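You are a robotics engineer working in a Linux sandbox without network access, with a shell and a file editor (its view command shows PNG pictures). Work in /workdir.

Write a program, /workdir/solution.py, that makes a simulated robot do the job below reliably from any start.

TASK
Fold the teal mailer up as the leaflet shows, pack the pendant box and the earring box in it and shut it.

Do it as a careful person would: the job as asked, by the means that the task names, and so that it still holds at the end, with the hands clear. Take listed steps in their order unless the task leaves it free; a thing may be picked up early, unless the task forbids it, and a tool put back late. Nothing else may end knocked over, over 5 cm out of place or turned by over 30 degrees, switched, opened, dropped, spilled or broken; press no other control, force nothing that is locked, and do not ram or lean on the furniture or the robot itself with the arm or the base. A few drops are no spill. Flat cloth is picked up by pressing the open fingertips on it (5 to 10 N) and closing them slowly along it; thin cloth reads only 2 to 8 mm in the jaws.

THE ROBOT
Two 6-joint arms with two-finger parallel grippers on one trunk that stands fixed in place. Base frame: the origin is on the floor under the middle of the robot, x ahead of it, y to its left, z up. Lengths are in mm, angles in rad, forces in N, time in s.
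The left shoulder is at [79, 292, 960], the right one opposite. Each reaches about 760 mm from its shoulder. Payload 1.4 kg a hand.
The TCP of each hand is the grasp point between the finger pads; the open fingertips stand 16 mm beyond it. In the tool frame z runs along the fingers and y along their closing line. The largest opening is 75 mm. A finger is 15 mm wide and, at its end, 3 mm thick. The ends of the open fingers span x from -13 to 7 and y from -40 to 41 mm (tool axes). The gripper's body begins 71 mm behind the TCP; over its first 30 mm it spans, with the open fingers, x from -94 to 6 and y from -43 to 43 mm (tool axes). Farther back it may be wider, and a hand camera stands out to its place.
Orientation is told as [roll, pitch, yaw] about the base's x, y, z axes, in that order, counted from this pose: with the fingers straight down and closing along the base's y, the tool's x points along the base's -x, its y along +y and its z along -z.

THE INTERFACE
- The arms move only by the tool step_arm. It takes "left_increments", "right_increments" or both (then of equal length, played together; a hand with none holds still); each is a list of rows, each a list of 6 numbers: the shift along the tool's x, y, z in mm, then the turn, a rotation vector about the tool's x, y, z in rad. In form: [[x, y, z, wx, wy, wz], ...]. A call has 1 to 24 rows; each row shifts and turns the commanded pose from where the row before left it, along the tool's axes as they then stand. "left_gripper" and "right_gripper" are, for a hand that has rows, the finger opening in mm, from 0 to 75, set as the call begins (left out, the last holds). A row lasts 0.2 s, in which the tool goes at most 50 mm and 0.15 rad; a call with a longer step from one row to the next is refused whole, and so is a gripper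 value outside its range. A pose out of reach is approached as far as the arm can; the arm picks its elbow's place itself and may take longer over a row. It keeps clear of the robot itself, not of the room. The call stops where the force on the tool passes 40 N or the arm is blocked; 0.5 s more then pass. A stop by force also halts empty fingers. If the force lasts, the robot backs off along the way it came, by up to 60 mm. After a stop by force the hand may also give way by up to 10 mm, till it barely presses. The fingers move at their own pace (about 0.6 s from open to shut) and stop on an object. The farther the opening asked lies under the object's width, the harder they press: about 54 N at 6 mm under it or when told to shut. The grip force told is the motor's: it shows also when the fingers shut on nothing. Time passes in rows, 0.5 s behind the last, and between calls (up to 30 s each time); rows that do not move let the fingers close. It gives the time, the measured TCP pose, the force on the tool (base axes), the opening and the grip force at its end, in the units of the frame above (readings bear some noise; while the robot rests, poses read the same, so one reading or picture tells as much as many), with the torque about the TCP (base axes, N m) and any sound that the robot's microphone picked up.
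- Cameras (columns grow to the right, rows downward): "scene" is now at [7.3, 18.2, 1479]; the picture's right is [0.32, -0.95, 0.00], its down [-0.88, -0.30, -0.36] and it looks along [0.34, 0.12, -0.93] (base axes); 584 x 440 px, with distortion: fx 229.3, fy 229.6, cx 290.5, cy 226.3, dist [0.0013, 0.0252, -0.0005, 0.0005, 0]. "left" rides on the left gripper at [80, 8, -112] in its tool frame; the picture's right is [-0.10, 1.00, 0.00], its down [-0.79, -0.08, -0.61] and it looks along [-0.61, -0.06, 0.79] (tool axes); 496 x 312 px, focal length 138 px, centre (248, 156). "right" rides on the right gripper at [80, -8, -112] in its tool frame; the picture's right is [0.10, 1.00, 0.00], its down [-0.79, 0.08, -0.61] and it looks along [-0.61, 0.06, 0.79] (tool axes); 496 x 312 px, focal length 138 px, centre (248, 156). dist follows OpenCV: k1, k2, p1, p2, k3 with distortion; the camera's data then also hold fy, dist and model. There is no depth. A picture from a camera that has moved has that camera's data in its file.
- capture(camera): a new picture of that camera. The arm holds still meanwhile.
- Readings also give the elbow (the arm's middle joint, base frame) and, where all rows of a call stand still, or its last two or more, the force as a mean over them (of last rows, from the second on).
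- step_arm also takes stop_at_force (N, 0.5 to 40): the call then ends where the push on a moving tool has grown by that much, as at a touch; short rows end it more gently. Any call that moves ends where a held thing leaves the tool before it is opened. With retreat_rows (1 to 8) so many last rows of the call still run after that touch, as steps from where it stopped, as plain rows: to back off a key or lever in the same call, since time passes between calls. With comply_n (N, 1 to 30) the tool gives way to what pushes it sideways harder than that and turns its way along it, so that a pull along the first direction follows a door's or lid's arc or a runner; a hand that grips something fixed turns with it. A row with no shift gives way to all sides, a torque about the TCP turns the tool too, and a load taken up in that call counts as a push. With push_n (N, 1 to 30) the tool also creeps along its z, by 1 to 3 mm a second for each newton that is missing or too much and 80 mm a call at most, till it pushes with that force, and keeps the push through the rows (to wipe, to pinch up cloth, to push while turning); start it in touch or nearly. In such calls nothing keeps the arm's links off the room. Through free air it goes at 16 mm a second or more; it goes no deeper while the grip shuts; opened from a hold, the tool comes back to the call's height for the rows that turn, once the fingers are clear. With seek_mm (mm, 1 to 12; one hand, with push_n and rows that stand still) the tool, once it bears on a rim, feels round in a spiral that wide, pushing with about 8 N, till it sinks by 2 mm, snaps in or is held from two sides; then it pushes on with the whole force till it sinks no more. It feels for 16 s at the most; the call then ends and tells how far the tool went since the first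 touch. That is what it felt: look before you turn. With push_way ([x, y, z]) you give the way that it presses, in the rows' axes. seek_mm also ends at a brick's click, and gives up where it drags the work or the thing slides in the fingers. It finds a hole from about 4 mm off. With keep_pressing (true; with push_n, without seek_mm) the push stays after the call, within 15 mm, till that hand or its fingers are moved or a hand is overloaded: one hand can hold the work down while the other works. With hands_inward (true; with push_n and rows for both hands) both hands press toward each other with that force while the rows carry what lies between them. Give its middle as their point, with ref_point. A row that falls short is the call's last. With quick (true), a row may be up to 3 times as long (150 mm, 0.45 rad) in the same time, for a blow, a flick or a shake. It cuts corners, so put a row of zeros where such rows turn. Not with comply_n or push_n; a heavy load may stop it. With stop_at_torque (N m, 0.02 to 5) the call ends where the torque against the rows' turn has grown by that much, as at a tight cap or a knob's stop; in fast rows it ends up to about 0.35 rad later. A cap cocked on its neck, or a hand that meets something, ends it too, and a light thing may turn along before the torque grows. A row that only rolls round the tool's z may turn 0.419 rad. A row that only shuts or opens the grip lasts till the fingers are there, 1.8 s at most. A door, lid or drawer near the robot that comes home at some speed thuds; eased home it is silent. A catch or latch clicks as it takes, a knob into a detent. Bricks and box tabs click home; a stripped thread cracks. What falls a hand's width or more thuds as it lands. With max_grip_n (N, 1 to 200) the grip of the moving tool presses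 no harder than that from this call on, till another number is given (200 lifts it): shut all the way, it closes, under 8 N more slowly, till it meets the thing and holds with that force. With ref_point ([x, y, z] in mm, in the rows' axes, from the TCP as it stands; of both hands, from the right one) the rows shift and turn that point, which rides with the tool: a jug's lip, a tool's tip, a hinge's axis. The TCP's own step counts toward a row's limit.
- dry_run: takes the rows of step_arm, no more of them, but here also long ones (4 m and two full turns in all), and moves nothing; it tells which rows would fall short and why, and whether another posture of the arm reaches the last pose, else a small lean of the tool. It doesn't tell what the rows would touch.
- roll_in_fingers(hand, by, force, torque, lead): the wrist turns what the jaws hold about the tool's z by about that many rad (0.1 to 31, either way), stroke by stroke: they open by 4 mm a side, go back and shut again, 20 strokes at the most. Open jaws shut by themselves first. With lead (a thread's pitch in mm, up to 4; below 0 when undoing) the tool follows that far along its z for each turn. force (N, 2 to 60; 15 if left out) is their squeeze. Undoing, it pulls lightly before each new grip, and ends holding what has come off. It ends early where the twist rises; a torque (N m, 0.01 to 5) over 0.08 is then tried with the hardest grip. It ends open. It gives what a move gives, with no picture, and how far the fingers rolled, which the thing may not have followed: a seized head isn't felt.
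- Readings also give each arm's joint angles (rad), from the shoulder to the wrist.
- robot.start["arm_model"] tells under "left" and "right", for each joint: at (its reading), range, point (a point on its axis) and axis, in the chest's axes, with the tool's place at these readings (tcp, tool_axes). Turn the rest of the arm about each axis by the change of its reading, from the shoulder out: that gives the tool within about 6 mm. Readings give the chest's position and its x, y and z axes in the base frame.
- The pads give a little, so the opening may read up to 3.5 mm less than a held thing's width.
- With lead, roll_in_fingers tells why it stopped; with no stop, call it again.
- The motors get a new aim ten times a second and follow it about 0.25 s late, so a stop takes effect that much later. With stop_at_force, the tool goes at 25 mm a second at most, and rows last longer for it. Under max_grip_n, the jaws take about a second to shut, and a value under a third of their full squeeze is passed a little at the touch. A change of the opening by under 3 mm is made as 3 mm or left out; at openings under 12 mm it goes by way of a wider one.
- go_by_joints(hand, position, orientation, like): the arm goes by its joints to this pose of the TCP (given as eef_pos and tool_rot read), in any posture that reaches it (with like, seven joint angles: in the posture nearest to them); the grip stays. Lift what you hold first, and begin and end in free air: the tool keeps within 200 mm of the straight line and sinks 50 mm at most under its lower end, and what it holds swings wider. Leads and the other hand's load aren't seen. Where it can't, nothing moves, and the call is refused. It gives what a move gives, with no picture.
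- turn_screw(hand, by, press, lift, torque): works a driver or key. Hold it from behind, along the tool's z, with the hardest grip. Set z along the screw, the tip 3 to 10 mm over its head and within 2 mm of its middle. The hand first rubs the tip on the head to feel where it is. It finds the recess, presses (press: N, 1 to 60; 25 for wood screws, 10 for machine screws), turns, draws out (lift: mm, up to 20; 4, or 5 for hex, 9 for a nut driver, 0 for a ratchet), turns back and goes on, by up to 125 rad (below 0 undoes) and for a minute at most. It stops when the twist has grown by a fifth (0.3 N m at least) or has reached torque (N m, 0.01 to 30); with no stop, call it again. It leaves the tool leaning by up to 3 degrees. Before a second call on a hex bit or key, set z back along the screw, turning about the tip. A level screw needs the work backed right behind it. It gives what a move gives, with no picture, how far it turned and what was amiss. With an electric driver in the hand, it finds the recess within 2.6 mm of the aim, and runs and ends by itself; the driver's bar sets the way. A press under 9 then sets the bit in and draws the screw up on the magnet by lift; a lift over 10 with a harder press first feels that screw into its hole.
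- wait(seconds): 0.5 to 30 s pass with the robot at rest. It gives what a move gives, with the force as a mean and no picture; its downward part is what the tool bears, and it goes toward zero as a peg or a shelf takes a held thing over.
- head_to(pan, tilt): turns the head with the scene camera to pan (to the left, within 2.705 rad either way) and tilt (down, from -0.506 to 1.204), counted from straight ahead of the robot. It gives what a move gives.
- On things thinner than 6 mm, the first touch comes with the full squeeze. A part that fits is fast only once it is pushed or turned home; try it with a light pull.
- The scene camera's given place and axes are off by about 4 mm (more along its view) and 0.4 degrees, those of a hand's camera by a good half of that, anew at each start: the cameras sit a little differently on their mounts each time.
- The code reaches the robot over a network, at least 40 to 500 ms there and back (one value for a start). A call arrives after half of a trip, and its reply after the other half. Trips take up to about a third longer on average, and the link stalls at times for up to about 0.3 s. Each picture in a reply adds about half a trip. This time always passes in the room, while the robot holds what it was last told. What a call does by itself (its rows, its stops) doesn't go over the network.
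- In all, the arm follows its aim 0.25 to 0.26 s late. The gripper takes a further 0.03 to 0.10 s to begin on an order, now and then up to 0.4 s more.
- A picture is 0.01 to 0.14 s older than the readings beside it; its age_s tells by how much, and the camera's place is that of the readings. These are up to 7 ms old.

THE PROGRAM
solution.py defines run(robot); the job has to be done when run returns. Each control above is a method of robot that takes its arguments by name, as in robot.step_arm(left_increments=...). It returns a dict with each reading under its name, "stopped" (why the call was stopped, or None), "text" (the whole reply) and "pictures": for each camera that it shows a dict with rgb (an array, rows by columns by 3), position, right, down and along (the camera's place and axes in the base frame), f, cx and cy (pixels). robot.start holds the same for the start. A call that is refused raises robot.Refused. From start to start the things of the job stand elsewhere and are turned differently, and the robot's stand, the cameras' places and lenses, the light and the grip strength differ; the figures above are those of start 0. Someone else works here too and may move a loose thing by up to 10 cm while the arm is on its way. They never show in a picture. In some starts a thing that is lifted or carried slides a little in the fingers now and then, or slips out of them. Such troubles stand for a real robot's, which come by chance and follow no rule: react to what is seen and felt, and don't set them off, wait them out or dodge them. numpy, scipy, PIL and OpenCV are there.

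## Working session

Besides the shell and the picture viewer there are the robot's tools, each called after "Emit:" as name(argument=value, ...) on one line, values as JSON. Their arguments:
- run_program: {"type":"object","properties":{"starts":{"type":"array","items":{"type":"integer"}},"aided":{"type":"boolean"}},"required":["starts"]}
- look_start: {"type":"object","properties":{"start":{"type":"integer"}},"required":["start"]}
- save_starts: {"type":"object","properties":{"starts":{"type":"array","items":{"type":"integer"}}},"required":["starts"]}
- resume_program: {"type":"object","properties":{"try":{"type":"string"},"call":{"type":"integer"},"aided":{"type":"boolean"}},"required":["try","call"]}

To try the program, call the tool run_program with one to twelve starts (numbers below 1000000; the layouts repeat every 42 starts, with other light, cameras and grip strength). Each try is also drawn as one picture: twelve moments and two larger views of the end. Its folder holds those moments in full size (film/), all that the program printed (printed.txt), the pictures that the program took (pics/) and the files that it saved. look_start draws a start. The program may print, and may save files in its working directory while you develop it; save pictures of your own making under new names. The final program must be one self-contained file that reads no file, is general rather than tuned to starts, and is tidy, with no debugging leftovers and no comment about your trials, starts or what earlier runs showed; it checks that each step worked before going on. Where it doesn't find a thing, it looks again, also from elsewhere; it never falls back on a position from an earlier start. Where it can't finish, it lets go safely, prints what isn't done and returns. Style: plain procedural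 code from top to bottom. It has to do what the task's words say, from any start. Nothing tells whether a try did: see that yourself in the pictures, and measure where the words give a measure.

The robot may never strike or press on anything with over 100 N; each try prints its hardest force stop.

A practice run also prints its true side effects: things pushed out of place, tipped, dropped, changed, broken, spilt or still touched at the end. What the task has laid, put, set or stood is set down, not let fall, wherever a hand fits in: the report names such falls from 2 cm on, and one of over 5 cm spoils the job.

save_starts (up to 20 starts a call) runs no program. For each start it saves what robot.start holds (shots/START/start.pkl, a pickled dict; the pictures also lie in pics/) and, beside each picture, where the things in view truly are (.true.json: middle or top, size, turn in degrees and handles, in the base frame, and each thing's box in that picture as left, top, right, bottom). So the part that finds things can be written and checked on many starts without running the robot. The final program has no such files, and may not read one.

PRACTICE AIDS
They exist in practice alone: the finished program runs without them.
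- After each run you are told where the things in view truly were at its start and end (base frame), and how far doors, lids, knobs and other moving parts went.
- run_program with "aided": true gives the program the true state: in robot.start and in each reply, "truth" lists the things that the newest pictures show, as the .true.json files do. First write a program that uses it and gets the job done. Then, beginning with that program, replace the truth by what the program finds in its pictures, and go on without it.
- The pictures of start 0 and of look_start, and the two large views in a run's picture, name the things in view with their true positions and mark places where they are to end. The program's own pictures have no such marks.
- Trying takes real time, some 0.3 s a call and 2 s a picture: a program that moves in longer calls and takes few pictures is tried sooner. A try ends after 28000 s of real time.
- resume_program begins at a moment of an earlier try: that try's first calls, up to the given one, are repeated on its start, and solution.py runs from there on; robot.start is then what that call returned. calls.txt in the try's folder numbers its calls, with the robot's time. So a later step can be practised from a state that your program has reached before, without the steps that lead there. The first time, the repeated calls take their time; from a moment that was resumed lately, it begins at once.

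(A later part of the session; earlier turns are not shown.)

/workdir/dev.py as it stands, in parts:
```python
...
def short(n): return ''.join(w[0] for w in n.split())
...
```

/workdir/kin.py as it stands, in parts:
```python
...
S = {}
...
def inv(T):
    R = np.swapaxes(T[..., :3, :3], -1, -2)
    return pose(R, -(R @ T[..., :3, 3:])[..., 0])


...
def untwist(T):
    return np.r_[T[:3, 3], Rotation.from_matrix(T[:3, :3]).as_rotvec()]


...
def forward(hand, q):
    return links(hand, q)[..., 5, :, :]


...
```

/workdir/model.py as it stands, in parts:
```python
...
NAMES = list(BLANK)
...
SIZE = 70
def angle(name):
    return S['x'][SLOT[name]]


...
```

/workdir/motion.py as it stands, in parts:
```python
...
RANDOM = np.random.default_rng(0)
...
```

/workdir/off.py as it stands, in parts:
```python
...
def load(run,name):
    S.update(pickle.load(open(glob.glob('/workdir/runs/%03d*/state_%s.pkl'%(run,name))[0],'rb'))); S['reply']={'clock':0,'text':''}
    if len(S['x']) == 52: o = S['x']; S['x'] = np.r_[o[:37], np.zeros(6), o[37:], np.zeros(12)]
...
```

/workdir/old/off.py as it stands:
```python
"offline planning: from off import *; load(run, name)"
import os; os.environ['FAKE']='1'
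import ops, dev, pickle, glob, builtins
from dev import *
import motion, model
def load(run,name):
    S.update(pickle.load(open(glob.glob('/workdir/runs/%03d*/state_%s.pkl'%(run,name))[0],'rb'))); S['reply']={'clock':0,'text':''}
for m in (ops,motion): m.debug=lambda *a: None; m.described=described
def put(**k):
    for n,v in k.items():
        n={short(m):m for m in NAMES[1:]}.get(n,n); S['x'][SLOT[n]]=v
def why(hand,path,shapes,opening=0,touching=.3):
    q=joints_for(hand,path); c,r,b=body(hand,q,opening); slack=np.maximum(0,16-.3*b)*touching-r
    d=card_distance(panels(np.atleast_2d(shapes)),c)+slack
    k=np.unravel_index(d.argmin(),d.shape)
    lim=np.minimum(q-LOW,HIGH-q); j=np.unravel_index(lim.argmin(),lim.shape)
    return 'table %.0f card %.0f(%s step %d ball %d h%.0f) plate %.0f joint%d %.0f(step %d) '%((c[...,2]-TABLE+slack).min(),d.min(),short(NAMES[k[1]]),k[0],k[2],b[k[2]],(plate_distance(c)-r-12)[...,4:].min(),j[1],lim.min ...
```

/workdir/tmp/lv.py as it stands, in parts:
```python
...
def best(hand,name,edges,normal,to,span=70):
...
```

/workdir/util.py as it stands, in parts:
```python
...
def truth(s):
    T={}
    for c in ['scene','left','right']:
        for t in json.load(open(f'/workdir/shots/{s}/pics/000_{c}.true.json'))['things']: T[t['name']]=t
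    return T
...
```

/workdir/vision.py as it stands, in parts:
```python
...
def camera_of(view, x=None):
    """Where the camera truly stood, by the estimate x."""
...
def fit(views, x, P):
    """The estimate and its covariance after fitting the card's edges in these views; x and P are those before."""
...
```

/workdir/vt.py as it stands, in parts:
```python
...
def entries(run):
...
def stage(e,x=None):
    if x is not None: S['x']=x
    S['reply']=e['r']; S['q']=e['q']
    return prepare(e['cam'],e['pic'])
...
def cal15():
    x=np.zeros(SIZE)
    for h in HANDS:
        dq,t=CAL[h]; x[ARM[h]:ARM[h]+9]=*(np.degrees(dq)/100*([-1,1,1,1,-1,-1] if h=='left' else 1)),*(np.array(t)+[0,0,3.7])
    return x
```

Emit:
run_program(starts=[15,57,99,141,183,225], aided=true)

```text
start 15: the program ran to its end; ended at 49 s after 43 calls; force stops 0; side effects: none; picture: runs/047_start15/film.png
truly, at the start (base frame, mm): teal mailer middle [446.0, 45.0, 741.0], turned -75.0 degrees; pendant box middle [646.0, -106.0, 762.0], turned -159.0 degrees; teal mailer inside top [450.0, 46.0, 743.0], turned -75.0 degrees; earring box middle [674.0, -192.0, 761.0], turned -159.0 degrees; teal mailer left inner wall middle [398.0, 233.0, 741.0], turned to -0.0 degrees (shut 90.0, open 0.0); mailer leaflet middle [601.0, 436.0, 873.0], turned -47.0 degrees; teal mailer left wall top middle [406.0, 200.0, 741.0], turned to -0.0 degrees (shut 90.0, open 0.0); teal mailer left outer wall middle [415.0, 166.0, 741.0], turned to -0.0 degrees (shut 90.0, open 0.0); teal mailer left front ear middle [339.0, 133.0, 741.0], turned to -0.0 degrees (shut 90.0, open 0.0); teal mailer left back ear middle [497.0, 175.0, 741.0], turned to 0.0 degrees (shut 90.0, open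 0.0)
truly, at the end (base frame, mm): teal mailer middle [446.0, 45.0, 741.0], turned -75.0 degrees; pendant box middle [646.0, -106.0, 762.0], turned -159.0 degrees; teal mailer inside top [450.0, 46.0, 743.0], turned -75.0 degrees; earring box middle [674.0, -192.0, 761.0], turned -159.0 degrees; teal mailer back wall middle [527.0, 66.0, 741.0], turned to -0.0 degrees (shut 90.0, open 0.0); teal mailer right back ear middle [554.0, -43.0, 741.0], turned to 0.0 degrees (shut 90.0, open 0.0); teal mailer right outer wall middle [478.0, -76.0, 741.0], turned to -0.0 degrees (shut 90.0, open 0.0); teal mailer front wall middle [366.0, 24.0, 741.0], turned to 0.0 degrees (shut 90.0, open 0.0); teal mailer lid middle [606.0, 87.0, 741.0], turned to -0.0 degrees (shut 90.0, open 0.0); teal mailer right wall top middle [487.0, -110.0, 741.0], turned to -0.0 degrees (shut 90.0, open 0.0); teal mailer left back ear middle [497.0, 175.0, 741.0], turned to 0.0 degrees (shut 90.0, open 0.0); teal mailer right lid wing middle [632.0, -15.0, 741.0], turned to 0.0 degrees (shut 90.0, open 0.0); teal mailer right front ear middle [396.0, -84.0, 741.0], turned to -0.0 degrees (shut 90.0, open 0.0); teal mailer left outer wall middle [415.0, 166.0, 741.0], turned to -0.0 degrees (shut 90.0, open 0.0); teal mailer right inner wall middle [495.0, -142.0, 741.0], turned to -0.0 degrees (shut 90.0, open 0.0); teal mailer left lid wing middle [579.0, 188.0, 741.0], turned to 0.0 degrees (shut 90.0, open 0.0)
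truly, parts that move: teal mailer left inner wall turns from 90 (shut) to 0 (open) degrees: -0 at the start, -0 to -0 on the way, -0 at the end; teal mailer left wall top turns from 90 (shut) to 0 (open) degrees: -0 at the start, -0 to -0 on the way, -0 at the end; teal mailer left outer wall turns from 90 (shut) to 0 (open) degrees: -0 at the start, -0 to -0 on the way, -0 at the end; teal mailer left front ear turns from 90 (shut) to 0 (open) degrees: -0 at the start, -0 to -0 on the way, -0 at the end; teal mailer left back ear turns from 90 (shut) to 0 (open) degrees: 0 at the start, 0 to 0 on the way, 0 at the end; teal mailer front wall turns from 90 (shut) to 0 (open) degrees: 0 at the start, 0 to 0 on the way, 0 at the end; teal mailer left lid wing turns from 90 (shut) to 0 (open) degrees: 0 at the start, 0 to 0 on the way, 0 at the end; teal mailer back wall turns from 90 (shut) to 0 (open) degrees: -0 at the start, -0 to -0 on the way, -0 at the end

start 57: the program ran to its end; ended at 50 s after 43 calls; force stops 0; side effects: none; picture: runs/047_start57/film.png
truly, at the start (base frame, mm): teal mailer middle [446.0, 45.0, 741.0], turned -75.0 degrees; pendant box middle [646.0, -106.0, 762.0], turned -159.0 degrees; teal mailer inside top [450.0, 46.0, 743.0], turned -75.0 degrees; earring box middle [674.0, -192.0, 761.0], turned -159.0 degrees; teal mailer left front ear middle [339.0, 133.0, 741.0], turned to -0.0 degrees (shut 90.0, open 0.0); teal mailer front wall middle [366.0, 24.0, 741.0], turned to 0.0 degrees (shut 90.0, open 0.0); teal mailer left outer wall middle [415.0, 166.0, 741.0], turned to -0.0 degrees (shut 90.0, open 0.0); teal mailer left wall top middle [406.0, 200.0, 741.0], turned to -0.0 degrees (shut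 90.0, open 0.0); teal mailer left inner wall middle [398.0, 233.0, 741.0], turned to -0.0 degrees (shut 90.0, open 0.0); teal mailer left back ear middle [497.0, 175.0, 741.0], turned to 0.0 degrees (shut 90.0, open 0.0); teal mailer right front ear middle [396.0, -84.0, 741.0], turned to -0.0 degrees (shut 90.0, open 0.0); teal mailer back wall middle [527.0, 66.0, 741.0], turned to -0.0 degrees (shut 90.0, open 0.0); teal mailer right outer wall middle [478.0, -76.0, 741.0], turned to -0.0 degrees (shut 90.0, open 0.0); teal mailer left lid wing middle [579.0, 188.0, 741.0], turned to 0.0 degrees (shut 90.0, open 0.0); teal mailer right wall top middle [487.0, -110.0, 741.0], turned to -0.0 degrees (shut 90.0, open 0.0); teal mailer right back ear middle [554.0, -43.0, 741.0], turned to 0.0 degrees (shut 90.0, open 0.0)
truly, at the end (base frame, mm): teal mailer middle [446.0, 45.0, 741.0], turned -75.0 degrees; pendant box middle [646.0, -106.0, 762.0], turned -159.0 degrees; teal mailer inside top [450.0, 46.0, 743.0], turned -75.0 degrees; earring box middle [674.0, -192.0, 761.0], turned -159.0 degrees; teal mailer back wall middle [527.0, 66.0, 741.0], turned to -0.0 degrees (shut 90.0, open 0.0); teal mailer right back ear middle [554.0, -43.0, 741.0], turned to 0.0 degrees (shut 90.0, open 0.0); teal mailer right outer wall middle [478.0, -76.0, 741.0], turned to -0.0 degrees (shut 90.0, open 0.0); teal mailer front wall middle [366.0, 24.0, 741.0], turned to 0.0 degrees (shut 90.0, open 0.0); teal mailer lid middle [606.0, 87.0, 741.0], turned to -0.0 degrees (shut 90.0, open 0.0); teal mailer right wall top middle [487.0, -110.0, 741.0], turned to -0.0 degrees (shut 90.0, open 0.0); teal mailer left back ear middle [497.0, 175.0, 741.0], turned to 0.0 degrees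 (shut 90.0, open 0.0); teal mailer right lid wing middle [632.0, -15.0, 741.0], turned to 0.0 degrees (shut 90.0, open 0.0); teal mailer right front ear middle [396.0, -84.0, 741.0], turned to -0.0 degrees (shut 90.0, open 0.0); teal mailer left outer wall middle [415.0, 166.0, 741.0], turned to -0.0 degrees (shut 90.0, open 0.0); teal mailer right inner wall middle [495.0, -142.0, 741.0], turned to -0.0 degrees (shut 90.0, open 0.0); teal mailer left lid wing middle [579.0, 188.0, 741.0], turned to 0.0 degrees (shut 90.0, open 0.0)
truly, parts that move: teal mailer left front ear turns from 90 (shut) to 0 (open) degrees: -0 at the start, -0 to -0 on the way, -0 at the end; teal mailer front wall turns from 90 (shut) to 0 (open) degrees: 0 at the start, 0 to 0 on the way, 0 at the end; teal mailer left outer wall turns from 90 (shut) to 0 (open) degrees: -0 at the start, -0 to -0 on the way, -0 at the end; teal mailer left wall top turns from 90 (shut) to 0 (open) degrees: -0 at the start, -0 to -0 on the way, -0 at the end; teal mailer left inner wall turns from 90 (shut) to 0 (open) degrees: -0 at the start, -0 to -0 on the way, -0 at the end; teal mailer left back ear turns from 90 (shut) to 0 (open) degrees: 0 at the start, 0 to 0 on the way, 0 at the end; teal mailer right front ear turns from 90 (shut) to 0 (open) degrees: -0 at the start, -0 to -0 on the way, -0 at the end; teal mailer back wall turns from 90 (shut) to 0 (open) degrees: -0 at the start, -0 to -0 on the way, -0 at the end

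start 99: the program ran to its end; ended at 46 s after 43 calls; force stops 0; side effects: none; picture: runs/047_start99/film.png
truly, at the start (base frame, mm): teal mailer middle [446.0, 45.0, 741.0], turned -75.0 degrees; pendant box middle [646.0, -106.0, 762.0], turned -159.0 degrees; teal mailer inside top [450.0, 46.0, 743.0], turned -75.0 degrees; earring box middle [674.0, -192.0, 761.0], turned -159.0 degrees; teal mailer left front ear middle [339.0, 133.0, 741.0], turned to -0.0 degrees (shut 90.0, open 0.0); teal mailer front wall middle [366.0, 24.0, 741.0], turned to 0.0 degrees (shut 90.0, open 0.0); teal mailer left outer wall middle [415.0, 166.0, 741.0], turned to -0.0 degrees (shut 90.0, open 0.0); teal mailer left wall top middle [406.0, 200.0, 741.0], turned to -0.0 degrees (shut 90.0, open 0.0); teal mailer left inner wall middle [398.0, 233.0, 741.0], turned to -0.0 degrees (shut 90.0, open 0.0); teal mailer right front ear middle [396.0, -84.0, 741.0], turned to -0.0 degrees (shut 90.0, open 0.0); teal mailer left back ear middle [497.0, 175.0, 741.0], turned to 0.0 degrees (shut 90.0, open 0.0); teal mailer back wall middle [527.0, 66.0, 741.0], turned to -0.0 degrees (shut 90.0, open 0.0); teal mailer right wall top middle [487.0, -110.0, 741.0], turned to -0.0 degrees (shut 90.0, open 0.0); teal mailer right outer wall middle [478.0, -76.0, 741.0], turned to -0.0 degrees (shut 90.0, open 0.0); teal mailer right inner wall middle [495.0, -142.0, 741.0], turned to -0.0 degrees (shut 90.0, open 0.0); teal mailer left lid wing middle [579.0, 188.0, 741.0], turned to 0.0 degrees (shut 90.0, open 0.0)
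truly, at the end (base frame, mm): teal mailer middle [446.0, 45.0, 741.0], turned -75.0 degrees; pendant box middle [646.0, -106.0, 762.0], turned -159.0 degrees; teal mailer inside top [450.0, 46.0, 743.0], turned -75.0 degrees; earring box middle [674.0, -192.0, 761.0], turned -159.0 degrees; teal mailer back wall middle [527.0, 66.0, 741.0], turned to -0.0 degrees (shut 90.0, open 0.0); teal mailer right back ear middle [554.0, -43.0, 741.0], turned to 0.0 degrees (shut 90.0, open 0.0); teal mailer right outer wall middle [478.0, -76.0, 741.0], turned to -0.0 degrees (shut 90.0, open 0.0); teal mailer lid middle [606.0, 87.0, 741.0], turned to -0.0 degrees (shut 90.0, open 0.0); teal mailer front wall middle [366.0, 24.0, 741.0], turned to 0.0 degrees (shut 90.0, open 0.0); teal mailer right wall top middle [487.0, -110.0, 741.0], turned to -0.0 degrees (shut 90.0, open 0.0); teal mailer right lid wing middle [632.0, -15.0, 741.0], turned to 0.0 degrees (shut 90.0, open 0.0); teal mailer left back ear middle [497.0, 175.0, 741.0], turned to 0.0 degrees (shut 90.0, open 0.0); teal mailer right front ear middle [396.0, -84.0, 741.0], turned to -0.0 degrees (shut 90.0, open 0.0); teal mailer left outer wall middle [415.0, 166.0, 741.0], turned to -0.0 degrees (shut 90.0, open 0.0); teal mailer right inner wall middle [495.0, -142.0, 741.0], turned to -0.0 degrees (shut 90.0, open 0.0); teal mailer left lid wing middle [579.0, 188.0, 741.0], turned to 0.0 degrees (shut 90.0, open 0.0)
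truly, parts that move: teal mailer left front ear turns from 90 (shut) to 0 (open) degrees: -0 at the start, -0 to -0 on the way, -0 at the end; teal mailer front wall turns from 90 (shut) to 0 (open) degrees: 0 at the start, 0 to 0 on the way, 0 at the end; teal mailer left outer wall turns from 90 (shut) to 0 (open) degrees: -0 at the start, -0 to -0 on the way, -0 at the end; teal mailer left wall top turns from 90 (shut) to 0 (open) degrees: -0 at the start, -0 to -0 on the way, -0 at the end; teal mailer left inner wall turns from 90 (shut) to 0 (open) degrees: -0 at the start, -0 to -0 on the way, -0 at the end; teal mailer right front ear turns from 90 (shut) to 0 (open) degrees: -0 at the start, -0 to -0 on the way, -0 at the end; teal mailer left back ear turns from 90 (shut) to 0 (open) degrees: 0 at the start, 0 to 0 on the way, 0 at the end; teal mailer back wall turns from 90 (shut) to 0 (open) degrees: -0 at the start, -0 to -0 on the way, -0 at the end

start 141: the program ran to its end; ended at 46 s after 43 calls; force stops 0; side effects: none; picture: runs/047_start141/film.png
truly, at the start (base frame, mm): teal mailer middle [446.0, 45.0, 741.0], turned -75.0 degrees; pendant box middle [646.0, -106.0, 762.0], turned -159.0 degrees; teal mailer inside top [450.0, 46.0, 743.0], turned -75.0 degrees; earring box middle [674.0, -192.0, 761.0], turned -159.0 degrees; mailer leaflet middle [601.0, 436.0, 873.0], turned -47.0 degrees; teal mailer right front ear middle [396.0, -84.0, 741.0], turned to -0.0 degrees (shut 90.0, open 0.0); teal mailer right wall top middle [487.0, -109.0, 741.0], turned to -0.0 degrees (shut 90.0, open 0.0); teal mailer right inner wall middle [495.0, -142.0, 741.0], turned to -0.0 degrees (shut 90.0, open 0.0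); teal mailer front wall middle [366.0, 24.0, 741.0], turned to 0.0 degrees (shut 90.0, open 0.0); teal mailer right outer wall middle [478.0, -76.0, 741.0], turned to -0.0 degrees (shut 90.0, open 0.0); teal mailer left inner wall middle [397.0, 233.0, 741.0], turned to -0.0 degrees (shut 90.0, open 0.0); teal mailer left wall top middle [406.0, 200.0, 741.0], turned to -0.0 degrees (shut 90.0, open 0.0); teal mailer right back ear middle [554.0, -43.0, 741.0], turned to 0.0 degrees (shut 90.0, open 0.0); teal mailer left outer wall middle [415.0, 166.0, 741.0], turned to -0.0 degrees (shut 90.0, open 0.0); teal mailer left front ear middle [339.0, 134.0, 741.0], turned to -0.0 degrees (shut 90.0, open 0.0); teal mailer left back ear middle [497.0, 175.0, 741.0], turned to 0.0 degrees (shut 90.0, open 0.0)
truly, at the end (base frame, mm): teal mailer middle [446.0, 45.0, 741.0], turned -75.0 degrees; pendant box middle [646.0, -106.0, 762.0], turned -159.0 degrees; teal mailer inside top [450.0, 46.0, 743.0], turned -75.0 degrees; earring box middle [674.0, -192.0, 761.0], turned -159.0 degrees; teal mailer back wall middle [527.0, 66.0, 741.0], turned to -0.0 degrees (shut 90.0, open 0.0); teal mailer right back ear middle [554.0, -43.0, 741.0], turned to 0.0 degrees (shut 90.0, open 0.0); teal mailer right outer wall middle [478.0, -76.0, 741.0], turned to -0.0 degrees (shut 90.0, open 0.0); teal mailer front wall middle [366.0, 24.0, 741.0], turned to 0.0 degrees (shut 90.0, open 0.0); teal mailer lid middle [606.0, 87.0, 741.0], turned to -0.0 degrees (shut 90.0, open 0.0); teal mailer right wall top middle [487.0, -109.0, 741.0], turned to -0.0 degrees (shut 90.0, open 0.0); teal mailer right lid wing middle [632.0, -15.0, 741.0], turned to 0.0 degrees (shut 90.0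, open 0.0); teal mailer left back ear middle [497.0, 175.0, 741.0], turned to 0.0 degrees (shut 90.0, open 0.0); teal mailer right front ear middle [396.0, -84.0, 741.0], turned to -0.0 degrees (shut 90.0, open 0.0); teal mailer left outer wall middle [415.0, 166.0, 741.0], turned to -0.0 degrees (shut 90.0, open 0.0); teal mailer right inner wall middle [495.0, -142.0, 741.0], turned to -0.0 degrees (shut 90.0, open 0.0); teal mailer left lid wing middle [579.0, 188.0, 741.0], turned to 0.0 degrees (shut 90.0, open 0.0)
truly, parts that move: teal mailer right front ear turns from 90 (shut) to 0 (open) degrees: -0 at the start, -0 to -0 on the way, -0 at the end; teal mailer right wall top turns from 90 (shut) to 0 (open) degrees: -0 at the start, -0 to -0 on the way, -0 at the end; teal mailer right inner wall turns from 90 (shut) to 0 (open) degrees: -0 at the start, -0 to -0 on the way, -0 at the end; teal mailer front wall turns from 90 (shut) to 0 (open) degrees: 0 at the start, 0 to 0 on the way, 0 at the end; teal mailer right outer wall turns from 90 (shut) to 0 (open) degrees: -0 at the start, -0 to -0 on the way, -0 at the end; teal mailer left inner wall turns from 90 (shut) to 0 (open) degrees: -0 at the start, -0 to -0 on the way, -0 at the end; teal mailer left wall top turns from 90 (shut) to 0 (open) degrees: -0 at the start, -0 to -0 on the way, -0 at the end; teal mailer right back ear turns from 90 (shut) to 0 (open) degrees: 0 at the start, 0 to 0 on the way, 0 at the end

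start 183: the program ran to its end; ended at 48 s after 43 calls; force stops 0; side effects: none; picture: runs/047_start183/film.png
truly, at the start (base frame, mm): teal mailer middle [446.0, 45.0, 741.0], turned -75.0 degrees; pendant box middle [646.0, -106.0, 762.0], turned -159.0 degrees; teal mailer inside top [450.0, 46.0, 743.0], turned -75.0 degrees; earring box middle [674.0, -192.0, 761.0], turned -159.0 degrees; teal mailer right front ear middle [396.0, -84.0, 741.0], turned to -0.0 degrees (shut 90.0, open 0.0); mailer leaflet middle [601.0, 436.0, 873.0], turned -47.0 degrees; teal mailer right wall top middle [487.0, -110.0, 741.0], turned to -0.0 degrees (shut 90.0, open 0.0); teal mailer front wall middle [366.0, 24.0, 741.0], turned to 0.0 degrees (shut 90.0, open 0.0); teal mailer right inner wall middle [495.0, -142.0, 741.0], turned to -0.0 degrees (shut 90.0, open 0.0); teal mailer right outer wall middle [478.0, -76.0, 741.0], turned to -0.0 degrees (shut 90.0, open 0.0); teal mailer left inner wall middle [398.0, 233.0, 741.0], turned to -0.0 degrees (shut 90.0, open 0.0); teal mailer right back ear middle [554.0, -43.0, 741.0], turned to 0.0 degrees (shut 90.0, open 0.0); teal mailer left front ear middle [339.0, 133.0, 741.0], turned to -0.0 degrees (shut 90.0, open 0.0); teal mailer left wall top middle [406.0, 200.0, 741.0], turned to -0.0 degrees (shut 90.0, open 0.0); teal mailer back wall middle [527.0, 66.0, 741.0], turned to -0.0 degrees (shut 90.0, open 0.0); teal mailer left outer wall middle [415.0, 166.0, 741.0], turned to -0.0 degrees (shut 90.0, open 0.0)
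truly, at the end (base frame, mm): teal mailer middle [446.0, 45.0, 741.0], turned -75.0 degrees; pendant box middle [646.0, -106.0, 762.0], turned -159.0 degrees; teal mailer inside top [450.0, 46.0, 743.0], turned -75.0 degrees; earring box middle [674.0, -192.0, 761.0], turned -159.0 degrees; teal mailer back wall middle [527.0, 66.0, 741.0], turned to -0.0 degrees (shut 90.0, open 0.0); teal mailer right back ear middle [554.0, -43.0, 741.0], turned to 0.0 degrees (shut 90.0, open 0.0); teal mailer right outer wall middle [478.0, -76.0, 741.0], turned to -0.0 degrees (shut 90.0, open 0.0); teal mailer front wall middle [366.0, 24.0, 741.0], turned to 0.0 degrees (shut 90.0, open 0.0); teal mailer lid middle [606.0, 87.0, 741.0], turned to -0.0 degrees (shut 90.0, open 0.0); teal mailer right wall top middle [487.0, -110.0, 741.0], turned to -0.0 degrees (shut 90.0, open 0.0); teal mailer right lid wing middle [632.0, -15.0, 741.0], turned to 0.0 degrees (shut 90.0, open 0.0); teal mailer left back ear middle [497.0, 175.0, 741.0], turned to 0.0 degrees (shut 90.0, open 0.0); teal mailer right front ear middle [396.0, -84.0, 741.0], turned to -0.0 degrees (shut 90.0, open 0.0); teal mailer left outer wall middle [415.0, 166.0, 741.0], turned to -0.0 degrees (shut 90.0, open 0.0); teal mailer right inner wall middle [495.0, -142.0, 741.0], turned to -0.0 degrees (shut 90.0, open 0.0); teal mailer left lid wing middle [579.0, 188.0, 741.0], turned to 0.0 degrees (shut 90.0, open 0.0)
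truly, parts that move: teal mailer right front ear turns from 90 (shut) to 0 (open) degrees: -0 at the start, -0 to -0 on the way, -0 at the end; teal mailer right wall top turns from 90 (shut) to 0 (open) degrees: -0 at the start, -0 to -0 on the way, -0 at the end; teal mailer front wall turns from 90 (shut) to 0 (open) degrees: 0 at the start, 0 to 0 on the way, 0 at the end; teal mailer right inner wall turns from 90 (shut) to 0 (open) degrees: -0 at the start, -0 to -0 on the way, -0 at the end; teal mailer right outer wall turns from 90 (shut) to 0 (open) degrees: -0 at the start, -0 to -0 on the way, -0 at the end; teal mailer left inner wall turns from 90 (shut) to 0 (open) degrees: -0 at the start, -0 to -0 on the way, -0 at the end; teal mailer right back ear turns from 90 (shut) to 0 (open) degrees: 0 at the start, 0 to 0 on the way, 0 at the end; teal mailer left front ear turns from 90 (shut) to 0 (open) degrees: -0 at the start, -0 to -0 on the way, -0 at the end

start 225: the program ran to its end; ended at 50 s after 43 calls; force stops 0; side effects: none; picture: runs/047_start225/film.png
truly, at the start (base frame, mm): teal mailer middle [446.0, 45.0, 741.0], turned -75.0 degrees; pendant box middle [646.0, -106.0, 762.0], turned -159.0 degrees; teal mailer inside top [450.0, 46.0, 743.0], turned -75.0 degrees; earring box middle [674.0, -192.0, 761.0], turned -159.0 degrees; teal mailer left front ear middle [339.0, 133.0, 741.0], turned to -0.0 degrees (shut 90.0, open 0.0); teal mailer front wall middle [366.0, 24.0, 741.0], turned to 0.0 degrees (shut 90.0, open 0.0); teal mailer left outer wall middle [415.0, 166.0, 741.0], turned to -0.0 degrees (shut 90.0, open 0.0); teal mailer left wall top middle [406.0, 200.0, 741.0], turned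 to -0.0 degrees (shut 90.0, open 0.0); teal mailer left inner wall middle [398.0, 233.0, 741.0], turned to -0.0 degrees (shut 90.0, open 0.0); teal mailer left back ear middle [497.0, 175.0, 741.0], turned to 0.0 degrees (shut 90.0, open 0.0); teal mailer right front ear middle [396.0, -84.0, 741.0], turned to -0.0 degrees (shut 90.0, open 0.0); teal mailer back wall middle [527.0, 66.0, 741.0], turned to -0.0 degrees (shut 90.0, open 0.0); teal mailer right outer wall middle [478.0, -76.0, 741.0], turned to -0.0 degrees (shut 90.0, open 0.0); teal mailer left lid wing middle [579.0, 188.0, 741.0], turned to 0.0 degrees (shut 90.0, open 0.0); teal mailer right wall top middle [487.0, -110.0, 741.0], turned to -0.0 degrees (shut 90.0, open 0.0); teal mailer right back ear middle [554.0, -43.0, 741.0], turned to 0.0 degrees (shut 90.0, open 0.0)
truly, at the end (base frame, mm): teal mailer middle [446.0, 45.0, 741.0], turned -75.0 degrees; pendant box middle [646.0, -106.0, 762.0], turned -159.0 degrees; teal mailer inside top [450.0, 46.0, 743.0], turned -75.0 degrees; earring box middle [674.0, -192.0, 761.0], turned -159.0 degrees; teal mailer back wall middle [527.0, 66.0, 741.0], turned to -0.0 degrees (shut 90.0, open 0.0); teal mailer right back ear middle [554.0, -43.0, 741.0], turned to 0.0 degrees (shut 90.0, open 0.0); teal mailer right outer wall middle [478.0, -76.0, 741.0], turned to -0.0 degrees (shut 90.0, open 0.0); teal mailer front wall middle [366.0, 24.0, 741.0], turned to 0.0 degrees (shut 90.0, open 0.0); teal mailer lid middle [606.0, 87.0, 741.0], turned to -0.0 degrees (shut 90.0, open 0.0); teal mailer right wall top middle [487.0, -110.0, 741.0], turned to -0.0 degrees (shut 90.0, open 0.0); teal mailer right lid wing middle [632.0, -15.0, 741.0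], turned to 0.0 degrees (shut 90.0, open 0.0); teal mailer left back ear middle [497.0, 175.0, 741.0], turned to 0.0 degrees (shut 90.0, open 0.0); teal mailer right front ear middle [396.0, -84.0, 741.0], turned to -0.0 degrees (shut 90.0, open 0.0); teal mailer left outer wall middle [415.0, 166.0, 741.0], turned to -0.0 degrees (shut 90.0, open 0.0); teal mailer right inner wall middle [495.0, -142.0, 741.0], turned to -0.0 degrees (shut 90.0, open 0.0); teal mailer left lid wing middle [579.0, 188.0, 741.0], turned to 0.0 degrees (shut 90.0, open 0.0)
truly, parts that move: teal mailer left front ear turns from 90 (shut) to 0 (open) degrees: -0 at the start, -0 to -0 on the way, -0 at the end; teal mailer front wall turns from 90 (shut) to 0 (open) degrees: 0 at the start, 0 to 0 on the way, 0 at the end; teal mailer left outer wall turns from 90 (shut) to 0 (open) degrees: -0 at the start, -0 to -0 on the way, -0 at the end; teal mailer left wall top turns from 90 (shut) to 0 (open) degrees: -0 at the start, -0 to -0 on the way, -0 at the end; teal mailer left inner wall turns from 90 (shut) to 0 (open) degrees: -0 at the start, -0 to -0 on the way, -0 at the end; teal mailer left back ear turns from 90 (shut) to 0 (open) degrees: 0 at the start, 0 to 0 on the way, 0 at the end; teal mailer right front ear turns from 90 (shut) to 0 (open) degrees: -0 at the start, -0 to -0 on the way, -0 at the end; teal mailer back wall turns from 90 (shut) to 0 (open) degrees: -0 at the start, -0 to -0 on the way, -0 at the end
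```

```bash
cd /workdir; for r in $(ls -d runs/* | tail -6); do echo $r; tail -1 $r/out.txt; done
```

```text
runs/047_start141
  46.2 real 1798415309.953438
runs/047_start15
  48.6 real 1798415310.903955
runs/047_start183
  47.7 real 1798415333.2310336
runs/047_start225
  49.6 real 1798415309.5355966
runs/047_start57
  49.6 real 1798415332.9380274
runs/047_start99
  45.5 real 1798415305.0920954
```

```bash
cd /workdir; cat > tmp/v9.py <<'E'
import sys; sys.path.insert(0,'/workdir')
from vt import *
import vt
def ent(d):
    g=glob.glob; vt.glob.glob=lambda p:[d+'/log.pkl']; L=entries(0); vt.glob.glob=g; return L
for d in sys.argv[1:]:
  L=ent('/workdir/runs/047_start'+d); print(d)
  for e in L:
    x=cal15(); x[:22]=0; x[:3]=446,45,-75; v=stage(e,x); c=43; best=[]
    for k in range(12):
        z=x.copy(); z[c+6:c+9]+=RANDOM.normal(0,15,3)*(k>0); z[c+12:c+15]+=RANDOM.normal(0,3,3)*(k>0)
        sd=np.full(SIZE,1e-3); sd[c+6:c+9]=25; sd[c+12:c+15]=5
        y,P,w,ok=fit([v],z,np.diag(sd**2)); best.append((ok.sum(),w.sum(),y))
        if ok.sum()>.7*w.sum(): break
    ok,w,y=max(best,key=lambda b:b[0])
    T=camera_of(v,y)@inv(v['seat']); T0=forward('right',e['q']['right'])
    print(e['r']['clock'],round(ok),round(w),'q',e['q']['right'],'tcp err',(T-T0)[:3,3],np.degrees(untwist(T@inv(T0))[3:]),e['pic']['age_s'])
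E
python3 tmp/v9.py 15 57
```

```text
15
7.3 80 87 q [ 30.1  36.8  85.2  30.6 -29.1  -4.5] tcp err [ -1.5 -12.   -4.4] [-1.3  6.  -1.6] 0.047
9.0 76 87 q [ 30.2  36.7  85.3  30.1 -29.3  -4.2] tcp err [ -0.9 -11.9  -4.6] [-1.3  6.  -1.7] 0.023
10.7 78 87 q [ 30.2  36.7  85.2  30.1 -29.3  -4.2] tcp err [ -0.9 -11.8  -4.5] [-1.3  6.  -1.7] 0.031
14.4 85 91 q [ 30.   65.3  30.   58.2 -29.7  -3.3] tcp err [-13.9 -17.9 -25.3] [-3.2  9.  -2. ] 0.038
16.1 87 92 q [ 30.   65.6  29.4  59.4 -29.7  -3.4] tcp err [ -6.  -13.5  -6.4] [-1.4  5.7 -2.1] 0.023
17.8 87 93 q [ 30.   65.7  29.2  59.5 -29.7  -3.4] tcp err [ -6.1 -13.5  -6.4] [-1.3  5.7 -2.1] 0.041
21.3 86 92 q [ 30.2  37.2  84.7  31.5 -29.5  -3.2] tcp err [14.9 -2.3 15.1] [ 0.4  2.9 -1.8] 0.038
22.9 78 87 q [ 30.1  37.2  85.1  30.4 -29.5  -3.4] tcp err [ -1.3 -11.4  -5.2] [-1.3  6.1 -1.6] 0.047
24.6 76 86 q [ 30.1  37.2  85.1  30.4 -29.5  -3.4] tcp err [ -1.3 -11.2  -5.1] [-1.4  6.2 -1.7] 0.022
30.3 88 92 q [ 30.1  64.4  32.1  57.4 -29.7  -3.3] tcp err [ -7.9 -15.7 -15. ] [-2.2  7.3 -2. ] 0.023
31.9 89 92 q [ 30.   65.7  29.3  59.5 -29.7  -3.2] tcp err [ -5.9 -13.5  -6.5] [-1.4  5.8 -2.1] 0.032
33.6 89 93 q [ 30.   65.7  29.2  59.5 -29.7  -3.2] tcp err [ -5.8 -13.6  -6.6] [-1.3  5.8 -2.1] 0.05
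37.2 85 90 q [ 30.1  37.4  84.4  31.4 -29.5  -3.8] tcp err [12.8 -2.7 12.1] [ 0.2  3.3 -1.7] 0.024
38.9 78 88 q [ 30.1  37.3  84.9  30.3 -29.6  -3.7] tcp err [ -1.4 -11.2  -5.6] [-1.3  6.1 -1.6] 0.042
40.5 79 88 q [ 30.1  37.3  84.9  30.3 -29.6  -3.7] tcp err [ -1.3 -11.2  -5.5] [-1.3  6.1 -1.6] 0.041
43.6 86 90 q [ 30.   51.5  55.5  43.6 -29.6  -3.5] tcp err [ -1.  -11.4  -5.6] [-1.1  5.6 -1.9] 0.049
45.3 86 91 q [ 30.   51.7  55.1  44.7 -29.6  -3.5] tcp err [ -1.3 -11.8  -5.3] [-1.2  5.8 -1.9] 0.024
47.0 87 91 q [ 30.   51.7  55.1  44.7 -29.6  -3.5] tcp err [ -1.3 -11.8  -5.3] [-1.2  5.8 -1.9] 0.033
57
7.4 83 89 q [ 29.9  36.6  85.4  30.6 -29.2  -4.7] tcp err [  5.9 -12.1  -6.2] [-1.   5.7 -1.8] 0.04
9.2 83 89 q [ 30.   36.5  85.5  30.1 -29.5  -4.4] tcp err [  6.3 -12.   -6.4] [-0.9  5.8 -1.8] 0.022
10.9 82 89 q [ 30.   36.5  85.5  30.1 -29.5  -4.4] tcp err [  6.4 -12.1  -6.4] [-0.9  5.7 -1.8] 0.037
14.5 87 90 q [ 29.9  64.9  30.6  57.1 -29.8  -3.6] tcp err [ -6.6 -20.7 -30.3] [-3.   9.2 -2.3] 0.015
16.2 88 91 q [ 30.   65.2  30.4  58.8 -29.7  -3.5] tcp err [  2.5 -14.7  -8.3] [-1.   5.5 -2.4] 0.03
18.0 85 90 q [ 30.   65.2  30.4  58.8 -29.7  -3.5] tcp err [  2.4 -14.7  -8.4] [-1.   5.5 -2.4] 0.033
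21.5 86 90 q [ 30.1  37.4  84.4  31.8 -29.6  -3.4] tcp err [17.5 -5.9  7. ] [ 0.2  3.6 -2. ] 0.024
23.3 81 88 q [ 30.1  37.3  84.9  30.5 -29.6  -3.5] tcp err [  6.4 -12.8  -7.4] [-1.   5.9 -1.9] 0.039
25.0 80 88 q [ 30.1  37.3  84.9  30.5 -29.6  -3.5] tcp err [  6.3 -12.7  -7.3] [-1.   5.9 -2. ] 0.041
30.8 89 91 q [ 30.   64.7  31.4  57.9 -29.8  -3.3] tcp err [ -0.5 -17.  -17.6] [-1.8  7.  -2.3] 0.043
32.5 85 91 q [ 30.   65.4  29.8  59.3 -29.8  -3.2] tcp err [  2.5 -15.1  -8.9] [-1.   5.5 -2.4] 0.025
34.2 88 91 q [ 30.   65.3  30.   59.2 -29.8  -3.2] tcp err [  2.4 -15.1  -8.9] [-1.   5.5 -2.4] 0.031
37.8 88 92 q [ 30.1  37.4  84.6  31.6 -29.5  -3.6] tcp err [19.3 -4.8  9. ] [ 0.4  3.3 -2. ] 0.032
39.5 82 88 q [ 30.1  37.1  85.4  30.  -29.6  -3.7] tcp err [  6.4 -12.4  -7.5] [-1.   5.9 -1.9] 0.014
41.3 80 88 q [ 30.1  37.1  85.4  30.  -29.6  -3.7] tcp err [  6.4 -12.5  -7.6] [-1.   5.9 -1.9] 0.039
44.4 85 89 q [ 30.   51.8  55.2  43.6 -29.8  -3.5] tcp err [  6.7 -12.5  -7.8] [-0.8  5.4 -2.1] 0.038
46.2 87 89 q [ 29.9  51.9  55.   44.8 -29.8  -3.4] tcp err [  6.1 -12.8  -7.8] [-0.8  5.6 -2.1] 0.031
47.9 87 89 q [ 30.   51.9  55.   44.8 -29.8  -3.4] tcp err [  6.1 -12.8  -7.8] [-0.8  5.6 -2.1] 0.036
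```

```bash
cd /workdir
python3 - <<'E'
from off import *
for r,n in ((44,'b'),(44,'c'),(44,'d'),(44,'e'),(45,'a')):
    load(r,n); print(r,n,S['calls'],S['x'][:3],{short(k):round(angle(k)) for k in NAMES[1:] if abs(angle(k))>1},S['hold'])
E
cat runs/046*/out.txt | sed 's/ ?.*//' | cut -c1-200 | tail -32
```

```text
44 b 176 [374.   66.  -54.4] {'fw': 34, 'bw': 75, 'l': 1, 'lbe': -1, 'rbe': -1} {'right': 'press'}
44 c 200 [374.   66.  -54.5] {'fw': 76, 'bw': 75, 'l': 1, 'lfe': -1, 'lbe': -1, 'rfe': -1, 'rbe': -1} {'right': 'press'}
44 d 297 [404.   99.  -77.2] {'fw': 76, 'bw': 61, 'lfe': 76, 'lbe': 74, 'rfe': 11, 'rbe': 1} {'left': 'press'}
44 e 331 [405.  112.  -77.6] {'fw': 76, 'bw': 62, 'lfe': 76, 'lbe': 74, 'rfe': 11, 'rbe': 1, 'riw': 25} {}
45 a 405 [405.  112.  -77.6] {'fw': 65, 'bw': 75, 'l': 1, 'lfe': 76, 'lbe': 74, 'rfe': 78, 'rbe': 3, 'riw': 25} {'right': 'press'}
 535.1 way (129.0 86.7 18.7|y108 l58>0) [-2.7, -0.3, 0.7]
 536.2 TRUTH way ([405.0, 112.0, 741.0], -78.0, 0) fw 75.6 bw 61.8 lfe 75.6 lbe 73.6 lwt 0.9 rfe 11.3 rbe 1.2 riw 25.0
 536.2 way (128.7 79.1 8.7|y109 l61>1) [1.0, 0.3, 0.2]
 537.5 TRUTH push0 ([405.0, 112.0, 741.0], -78.0, 0) fw 75.6 bw 62.5 lfe 75.6 lbe 73.6 lwt 0.8 rfe 11.3 rbe 3.6 riw 25.0
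 537.5 push0 (127.2 63.2 11.4|y109 l62>3) [3.8, 0.8, -1.8]
 538.8 TRUTH push1 ([405.0, 113.0, 741.0], -78.0, 0) fw 75.6 bw 70.6 lfe 75.6 lbe 73.6 lwt 0.8 rfe 11.3 rbe 18.7 riw 25.0
 538.8 push1 (126.4 51.0 22.8|y115 l62>0) [3.7, -0.6, -1.6]
 540.2 TRUTH push2 ([405.0, 113.0, 741.0], -78.0, 0) fw 75.6 bw 70.6 lfe 75.6 lbe 73.6 lwt 0.8 rfe 11.3 rbe 42.1 riw 25.0
 540.2 push2 (120.3 38.9 28.1|y116 l62>-3) [5.4, 0.6, -2.9]
 541.5 TRUTH push3 ([405.0, 113.0, 741.0], -78.0, 0) fw 75.6 bw 70.7 lfe 75.6 lbe 73.6 lwt 0.8 rfe 11.3 rbe 61.6 riw 25.0
 541.5 push3 (110.6 28.1 32.2|y112 l59>-7) [3.9, 0.7, -1.1]
 543.6 TRUTH off ([405.0, 113.0, 741.0], -78.0, 0) fw 75.6 bw 69.4 lfe 75.6 lbe 73.6 lwt 0.8 rfe 11.3 rbe 29.4 riw 24.9
 543.6 off (135.5 30.9 75.3|y111 l58>-9) [0.0, 0.7, -2.5]
 543.6 TRUTH look ([405.0, 113.0, 741.0], -78.0, 0) fw 75.6 bw 69.4 lfe 75.6 lbe 73.6 lwt 0.8 rfe 11.3 rbe 29.4 riw 24.9
 543.6 12.094920732850252 (232.5 -26.2 11.9|y78 l55>-17) (212.6 -26.2 13.9|y78 l55>-17) (188.1 -26.2 64.5|y83 l51>-9)
 550.2 TRUTH way ([405.0, 113.0, 741.0], -78.0, 0) fw 75.6 bw 69.4 lfe 75.6 lbe 73.6 lwt 0.8 rfe 11.3 rbe 29.4 riw 24.9
 550.2 way (201.9 31.9 57.6|y94 l57>-17) [3.7, -0.5, -1.3]
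 551.8 TRUTH way ([405.0, 113.0, 741.0], -78.0, 0) fw 75.6 bw 69.4 lfe 75.6 lbe 73.6 lwt 0.8 liw 0.8 riw 24.9
 551.8 way (236.6 11.5 35.8|y82 l56>-20) [2.1, -0.7, -1.2]
 553.2 TRUTH way ([405.0, 113.0, 741.0], -78.0, 0) fw 75.6 bw 69.4 lfe 75.6 lbe 73.6 lwt 0.8 rfe 11.3 riw 24.9
 553.2 way (233.6 -27.4 13.4|y78 l55>-17) [0.3, 0.1, 1.3]
 554.8 TRUTH push0 ([405.0, 113.0, 741.0], -78.0, 0) fw 75.6 bw 69.4 lfe 75.6 lbe 73.6 lwt 0.8 rfe 11.3 row 0.5 rwt 0.8 riw 25.2
 554.8 push0 (212.7 -29.1 14.1|y78 l56>-16) [1.9, -0.6, -1.9]
 556.9 TRUTH push1 ([405.0, 113.0, 741.0], -78.0, 0) fw 66.0 bw 69.4 lfe 75.6 lbe 73.6 lwt 0.8 rfe 12.7 rbe 29.4 row 7.3 rwt 12.7 riw 51.2
 556.9 push1 (186.2 -24.5 65.8|y83 l52>-10) [1.4, -0.2, -2.2]
 558.7 TRUTH push2 ([405.0, 113.0, 741.0], -78.0, 0) fw 66.0 bw 69.4 lfe 75.6 lbe 73.6 lwt 0.8 rfe 11.3 rbe 29.4 rwt -1.1 riw 25.0
 558.7 push2 (161.1 -25.6 92.1|y85 l51>-4) [-1.3, -0.5, -0.3]
 560.4 TRUTH push3 ([405.0, 113.0, 741.0], -78.0, 0) fw 66.0 bw 69.4 lfe 75.6 lbe 73.6 lwt 0.8 rfe 11.3 rbe 29.4 rwt -1.1 riw 25.0
 560.4 push3 (126.6 -27.2 109.8|y89 l51>-0) [-2.5, -1.1, -0.2]
 562.6 TRUTH off ([405.0, 113.0, 741.0], -78.0, 0) fw 66.0 bw 69.4 lfe 75.6 lbe 73.6 lwt 0.8 liw 0.7 rfe 11.3 riw 25.0
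 562.6 off (151.2 -27.6 154.8|y88 l51>0) [0.7, 1.0, -1.4]
 562.6 TRUTH look ([405.0, 113.0, 741.0], -78.0, 0) fw 66.0 bw 69.4 lfe 75.6 lbe 73.6 lwt 0.8 liw 0.7 rfe 11.3 riw 25.0
```

View /workdir/runs/046_start15/film.png

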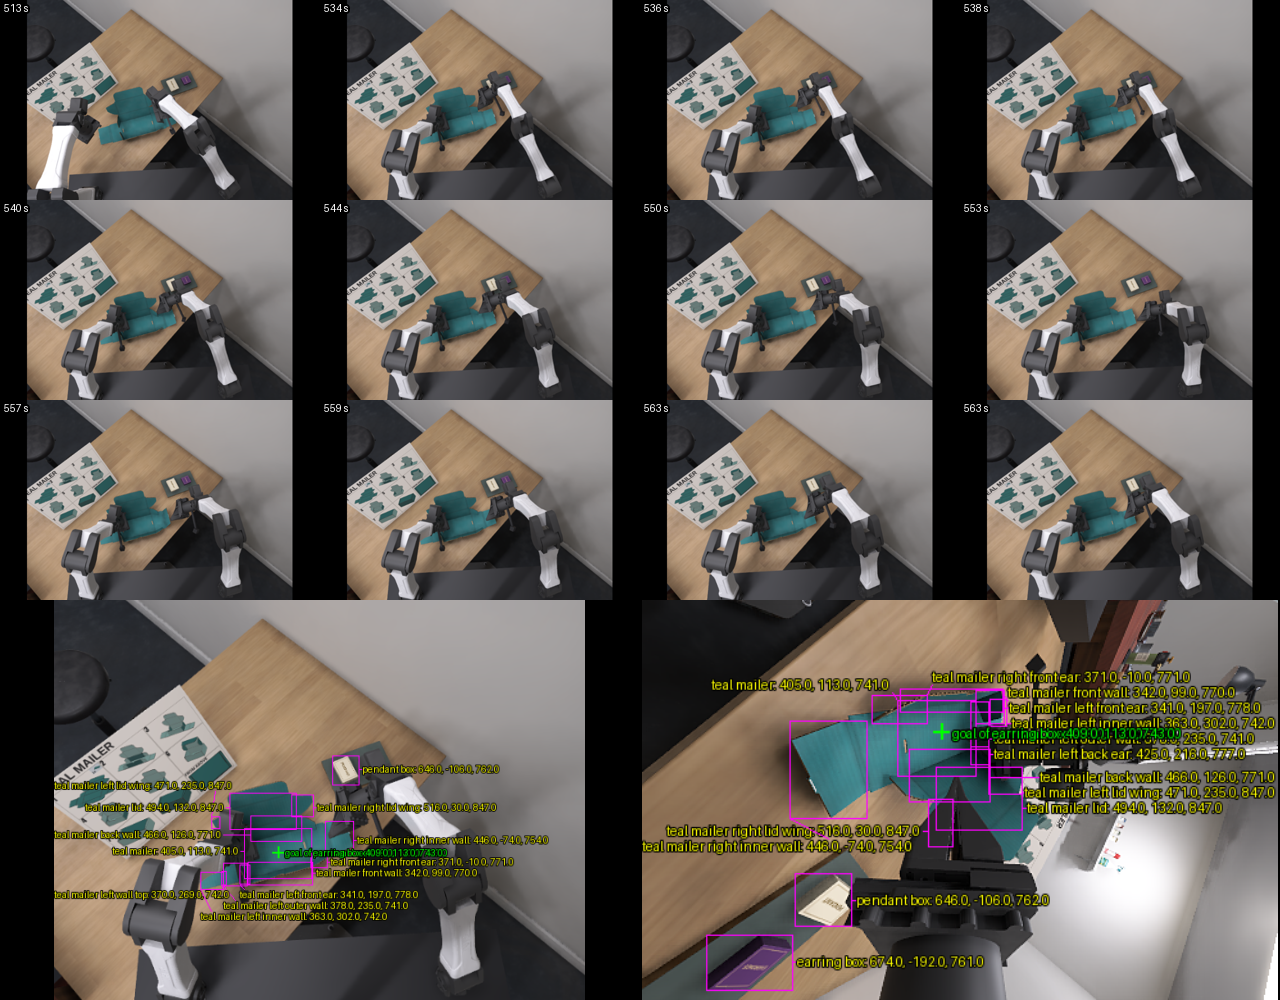

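```bash
cd /workdir; cat util.py; ls shots/5 shots/5/pics; python3 - <<'E'
import util, numpy as np
for n in range(42):
    T=util.truth(n); g=lambda k:(T[k]['centre'][:2],T[k]['yaw']) if k in T else None
    m,l,p,e=g('teal mailer'),g('mailer leaflet'),g('pendant box'),g('earring box')
    s=''
    if m and l:
        a=np.radians(l[1]); R=np.array([[np.cos(a),np.sin(a)],[-np.sin(a),np.cos(a)]])
        s='rel leaflet: m %s %d'%((R@(np.array(m[0])-l[0])).round(),m[1]-l[1])+(' p %s %d'%((R@(np.array(p[0])-l[0])).round(),p[1]-l[1]) if p else '')+(' e %s'%(R@(np.array(e[0])-l[0])).round() if e else '')
    print(n,*[('%d,%d,%d'%(*k[0],k[1]) if k else '-') for k in (m,l,p,e)],s)
E
```

```text
import json,pickle,cv2,numpy as np
def truth(s):
    T={}
    for c in ['scene','left','right']:
        for t in json.load(open(f'/workdir/shots/{s}/pics/000_{c}.true.json'))['things']: T[t['name']]=t
    return T
def start(s): return pickle.load(open(f'/workdir/shots/{s}/start.pkl','rb'))
def mpose(T):
    m=T['teal mailer']; c=np.array(m['centre'])
    if 'teal mailer tuck flap' in T:
        v=np.array(T['teal mailer tuck flap']['centre'])-c; a=np.arctan2(v[1],v[0])-np.pi/2
    else: a=np.radians(m['yaw'])
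    return c,a
def Rz(a): return np.array([[np.cos(a),-np.sin(a),0],[np.sin(a),np.cos(a),0],[0,0,1]])
def proj(p,P):
    d=np.asarray(P,float)-p['position']
    x=d@np.asarray(p['right']);y=d@np.asarray(p['down']);z=d@np.asarray(p['along'])
    x=x/z;y=y/z
    if 'dist' in p:
        k1,k2,p1,p2,k3=p['dist'][:5]; r=x*x+y*y; g=1+k1*r+k2*r*r+k3*r**3
        x,y=x*g+2*p1*x*y+p2*(r+2*x*x),y*g+p1*(r+2*y*y)+2*p2*x*y
    return np.stack([p['cx']+p['f']*x,p['cy']+p.get('fy',p['f'])*y],-1)
def rect(p,c,a,x0,x1,y0,y1,sc,z=742.5):
    X,Y=np.meshgrid(np.arange(x0,x1,1/sc),np.arange(y1,y0,-1/sc))
    P=np.stack([X,Y,X*0],-1)@Rz(a).T+[c[0],c[1],z]
    uv=proj(p,P).astype(np.float32)
    return cv2.remap(p['rgb'],uv[...,0],uv[...,1],cv2.INTER_CUBIC)
shots/5:
pics
start.pkl

shots/5/pics:
000_left.json
000_left.png
000_left.true.json
000_right.json
000_right.png
000_right.true.json
000_scene.json
000_scene.png
000_scene.true.json
0 285,130,-8 - 630,-201,67 549,-161,67 
1 372,20,-30 - 717,-149,91 627,-146,91 
2 351,150,-73 - 373,-235,-94 462,-246,-94 
3 360,166,-58 - 304,-175,-125 375,-231,-125 
4 350,74,-48 - 696,-38,166 670,-124,166 
5 401,195,-84 - 521,-166,151 473,-242,151 
6 353,25,-29 - 591,-166,-50 663,-112,-50 
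7 350,20,-60 - 623,-125,-64 706,-91,-64 
8 271,140,-34 518,498,-45 631,-19,83 543,-5,83 rel leaflet: m [  78. -428.] 11 p [ 445. -286.] 128 e [ 373. -338.]
9 311,123,-55 - 586,-140,-39 646,-73,-39 
10 327,35,-63 - 607,-185,-72 694,-161,-72 
11 251,101,-23 - 604,-80,-152 641,-162,-152 
12 372,84,-42 - 634,-142,-128 702,-201,-128 
13 375,57,-65 - 712,-126,7 706,-36,7 
14 362,-5,-28 - 555,-218,-52 629,-167,-52 
15 446,45,-75 601,436,-47 646,-106,-159 674,-192,-159 rel leaflet: m [ 180. -380.] -28 p [ 427. -337.] -112 e [ 509. -375.]
16 331,112,-9 - 599,-118,-10 620,-30,-10 
17 416,91,-36 631,390,-40 623,-149,-48 693,-93,-48 rel leaflet: m [  27. -367.] 4 p [ 340. -418.] -8 e [ 358. -330.]
18 326,109,-78 - 600,-114,-16 629,-29,-16 
19 351,82,-61 - 647,-109,-115 727,-151,-115 
20 436,-36,-19 - 691,-254,-58 769,-211,-58 
21 439,67,-11 - 622,-218,-73 710,-196,-73 
22 389,6,-57 - 726,-259,72 642,-227,72 
23 398,44,-64 - 700,-108,169 679,-195,169 
24 329,103,-39 - 666,-120,34 619,-43,34 
25 305,92,-75 - 485,-141,-91 575,-148,-91 
26 334,66,-80 - 669,-146,127 595,-196,127 
27 492,124,-7 - 725,-145,7 719,-55,7 
28 366,82,-67 - 650,-120,-123 722,-174,-123 
29 448,69,-51 - 745,-151,116 662,-186,116 
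30 279,146,-19 - 486,-63,-89 576,-66,-89 
31 373,104,-30 - 625,-212,12 611,-123,12 
32 280,71,-44 - 604,-146,58 530,-95,58 
33 357,122,-47 - 653,-26,148 602,-99,148 
34 409,157,-18 - 639,-91,-50 711,-37,-50 
35 353,47,-57 - 623,-154,-21 660,-72,-21 
36 341,59,-49 - 717,-253,34 671,-175,34 
37 380,134,-12 - 635,-24,120 555,-64,120 
38 400,17,-20 - 659,-139,124 582,-185,124 
39 416,74,-62 - 714,-33,119 634,-73,119 
40 300,110,-34 - 538,-154,-49 609,-99,-49 
41 442,131,-74 - 541,-240,77 455,-215,77 
```

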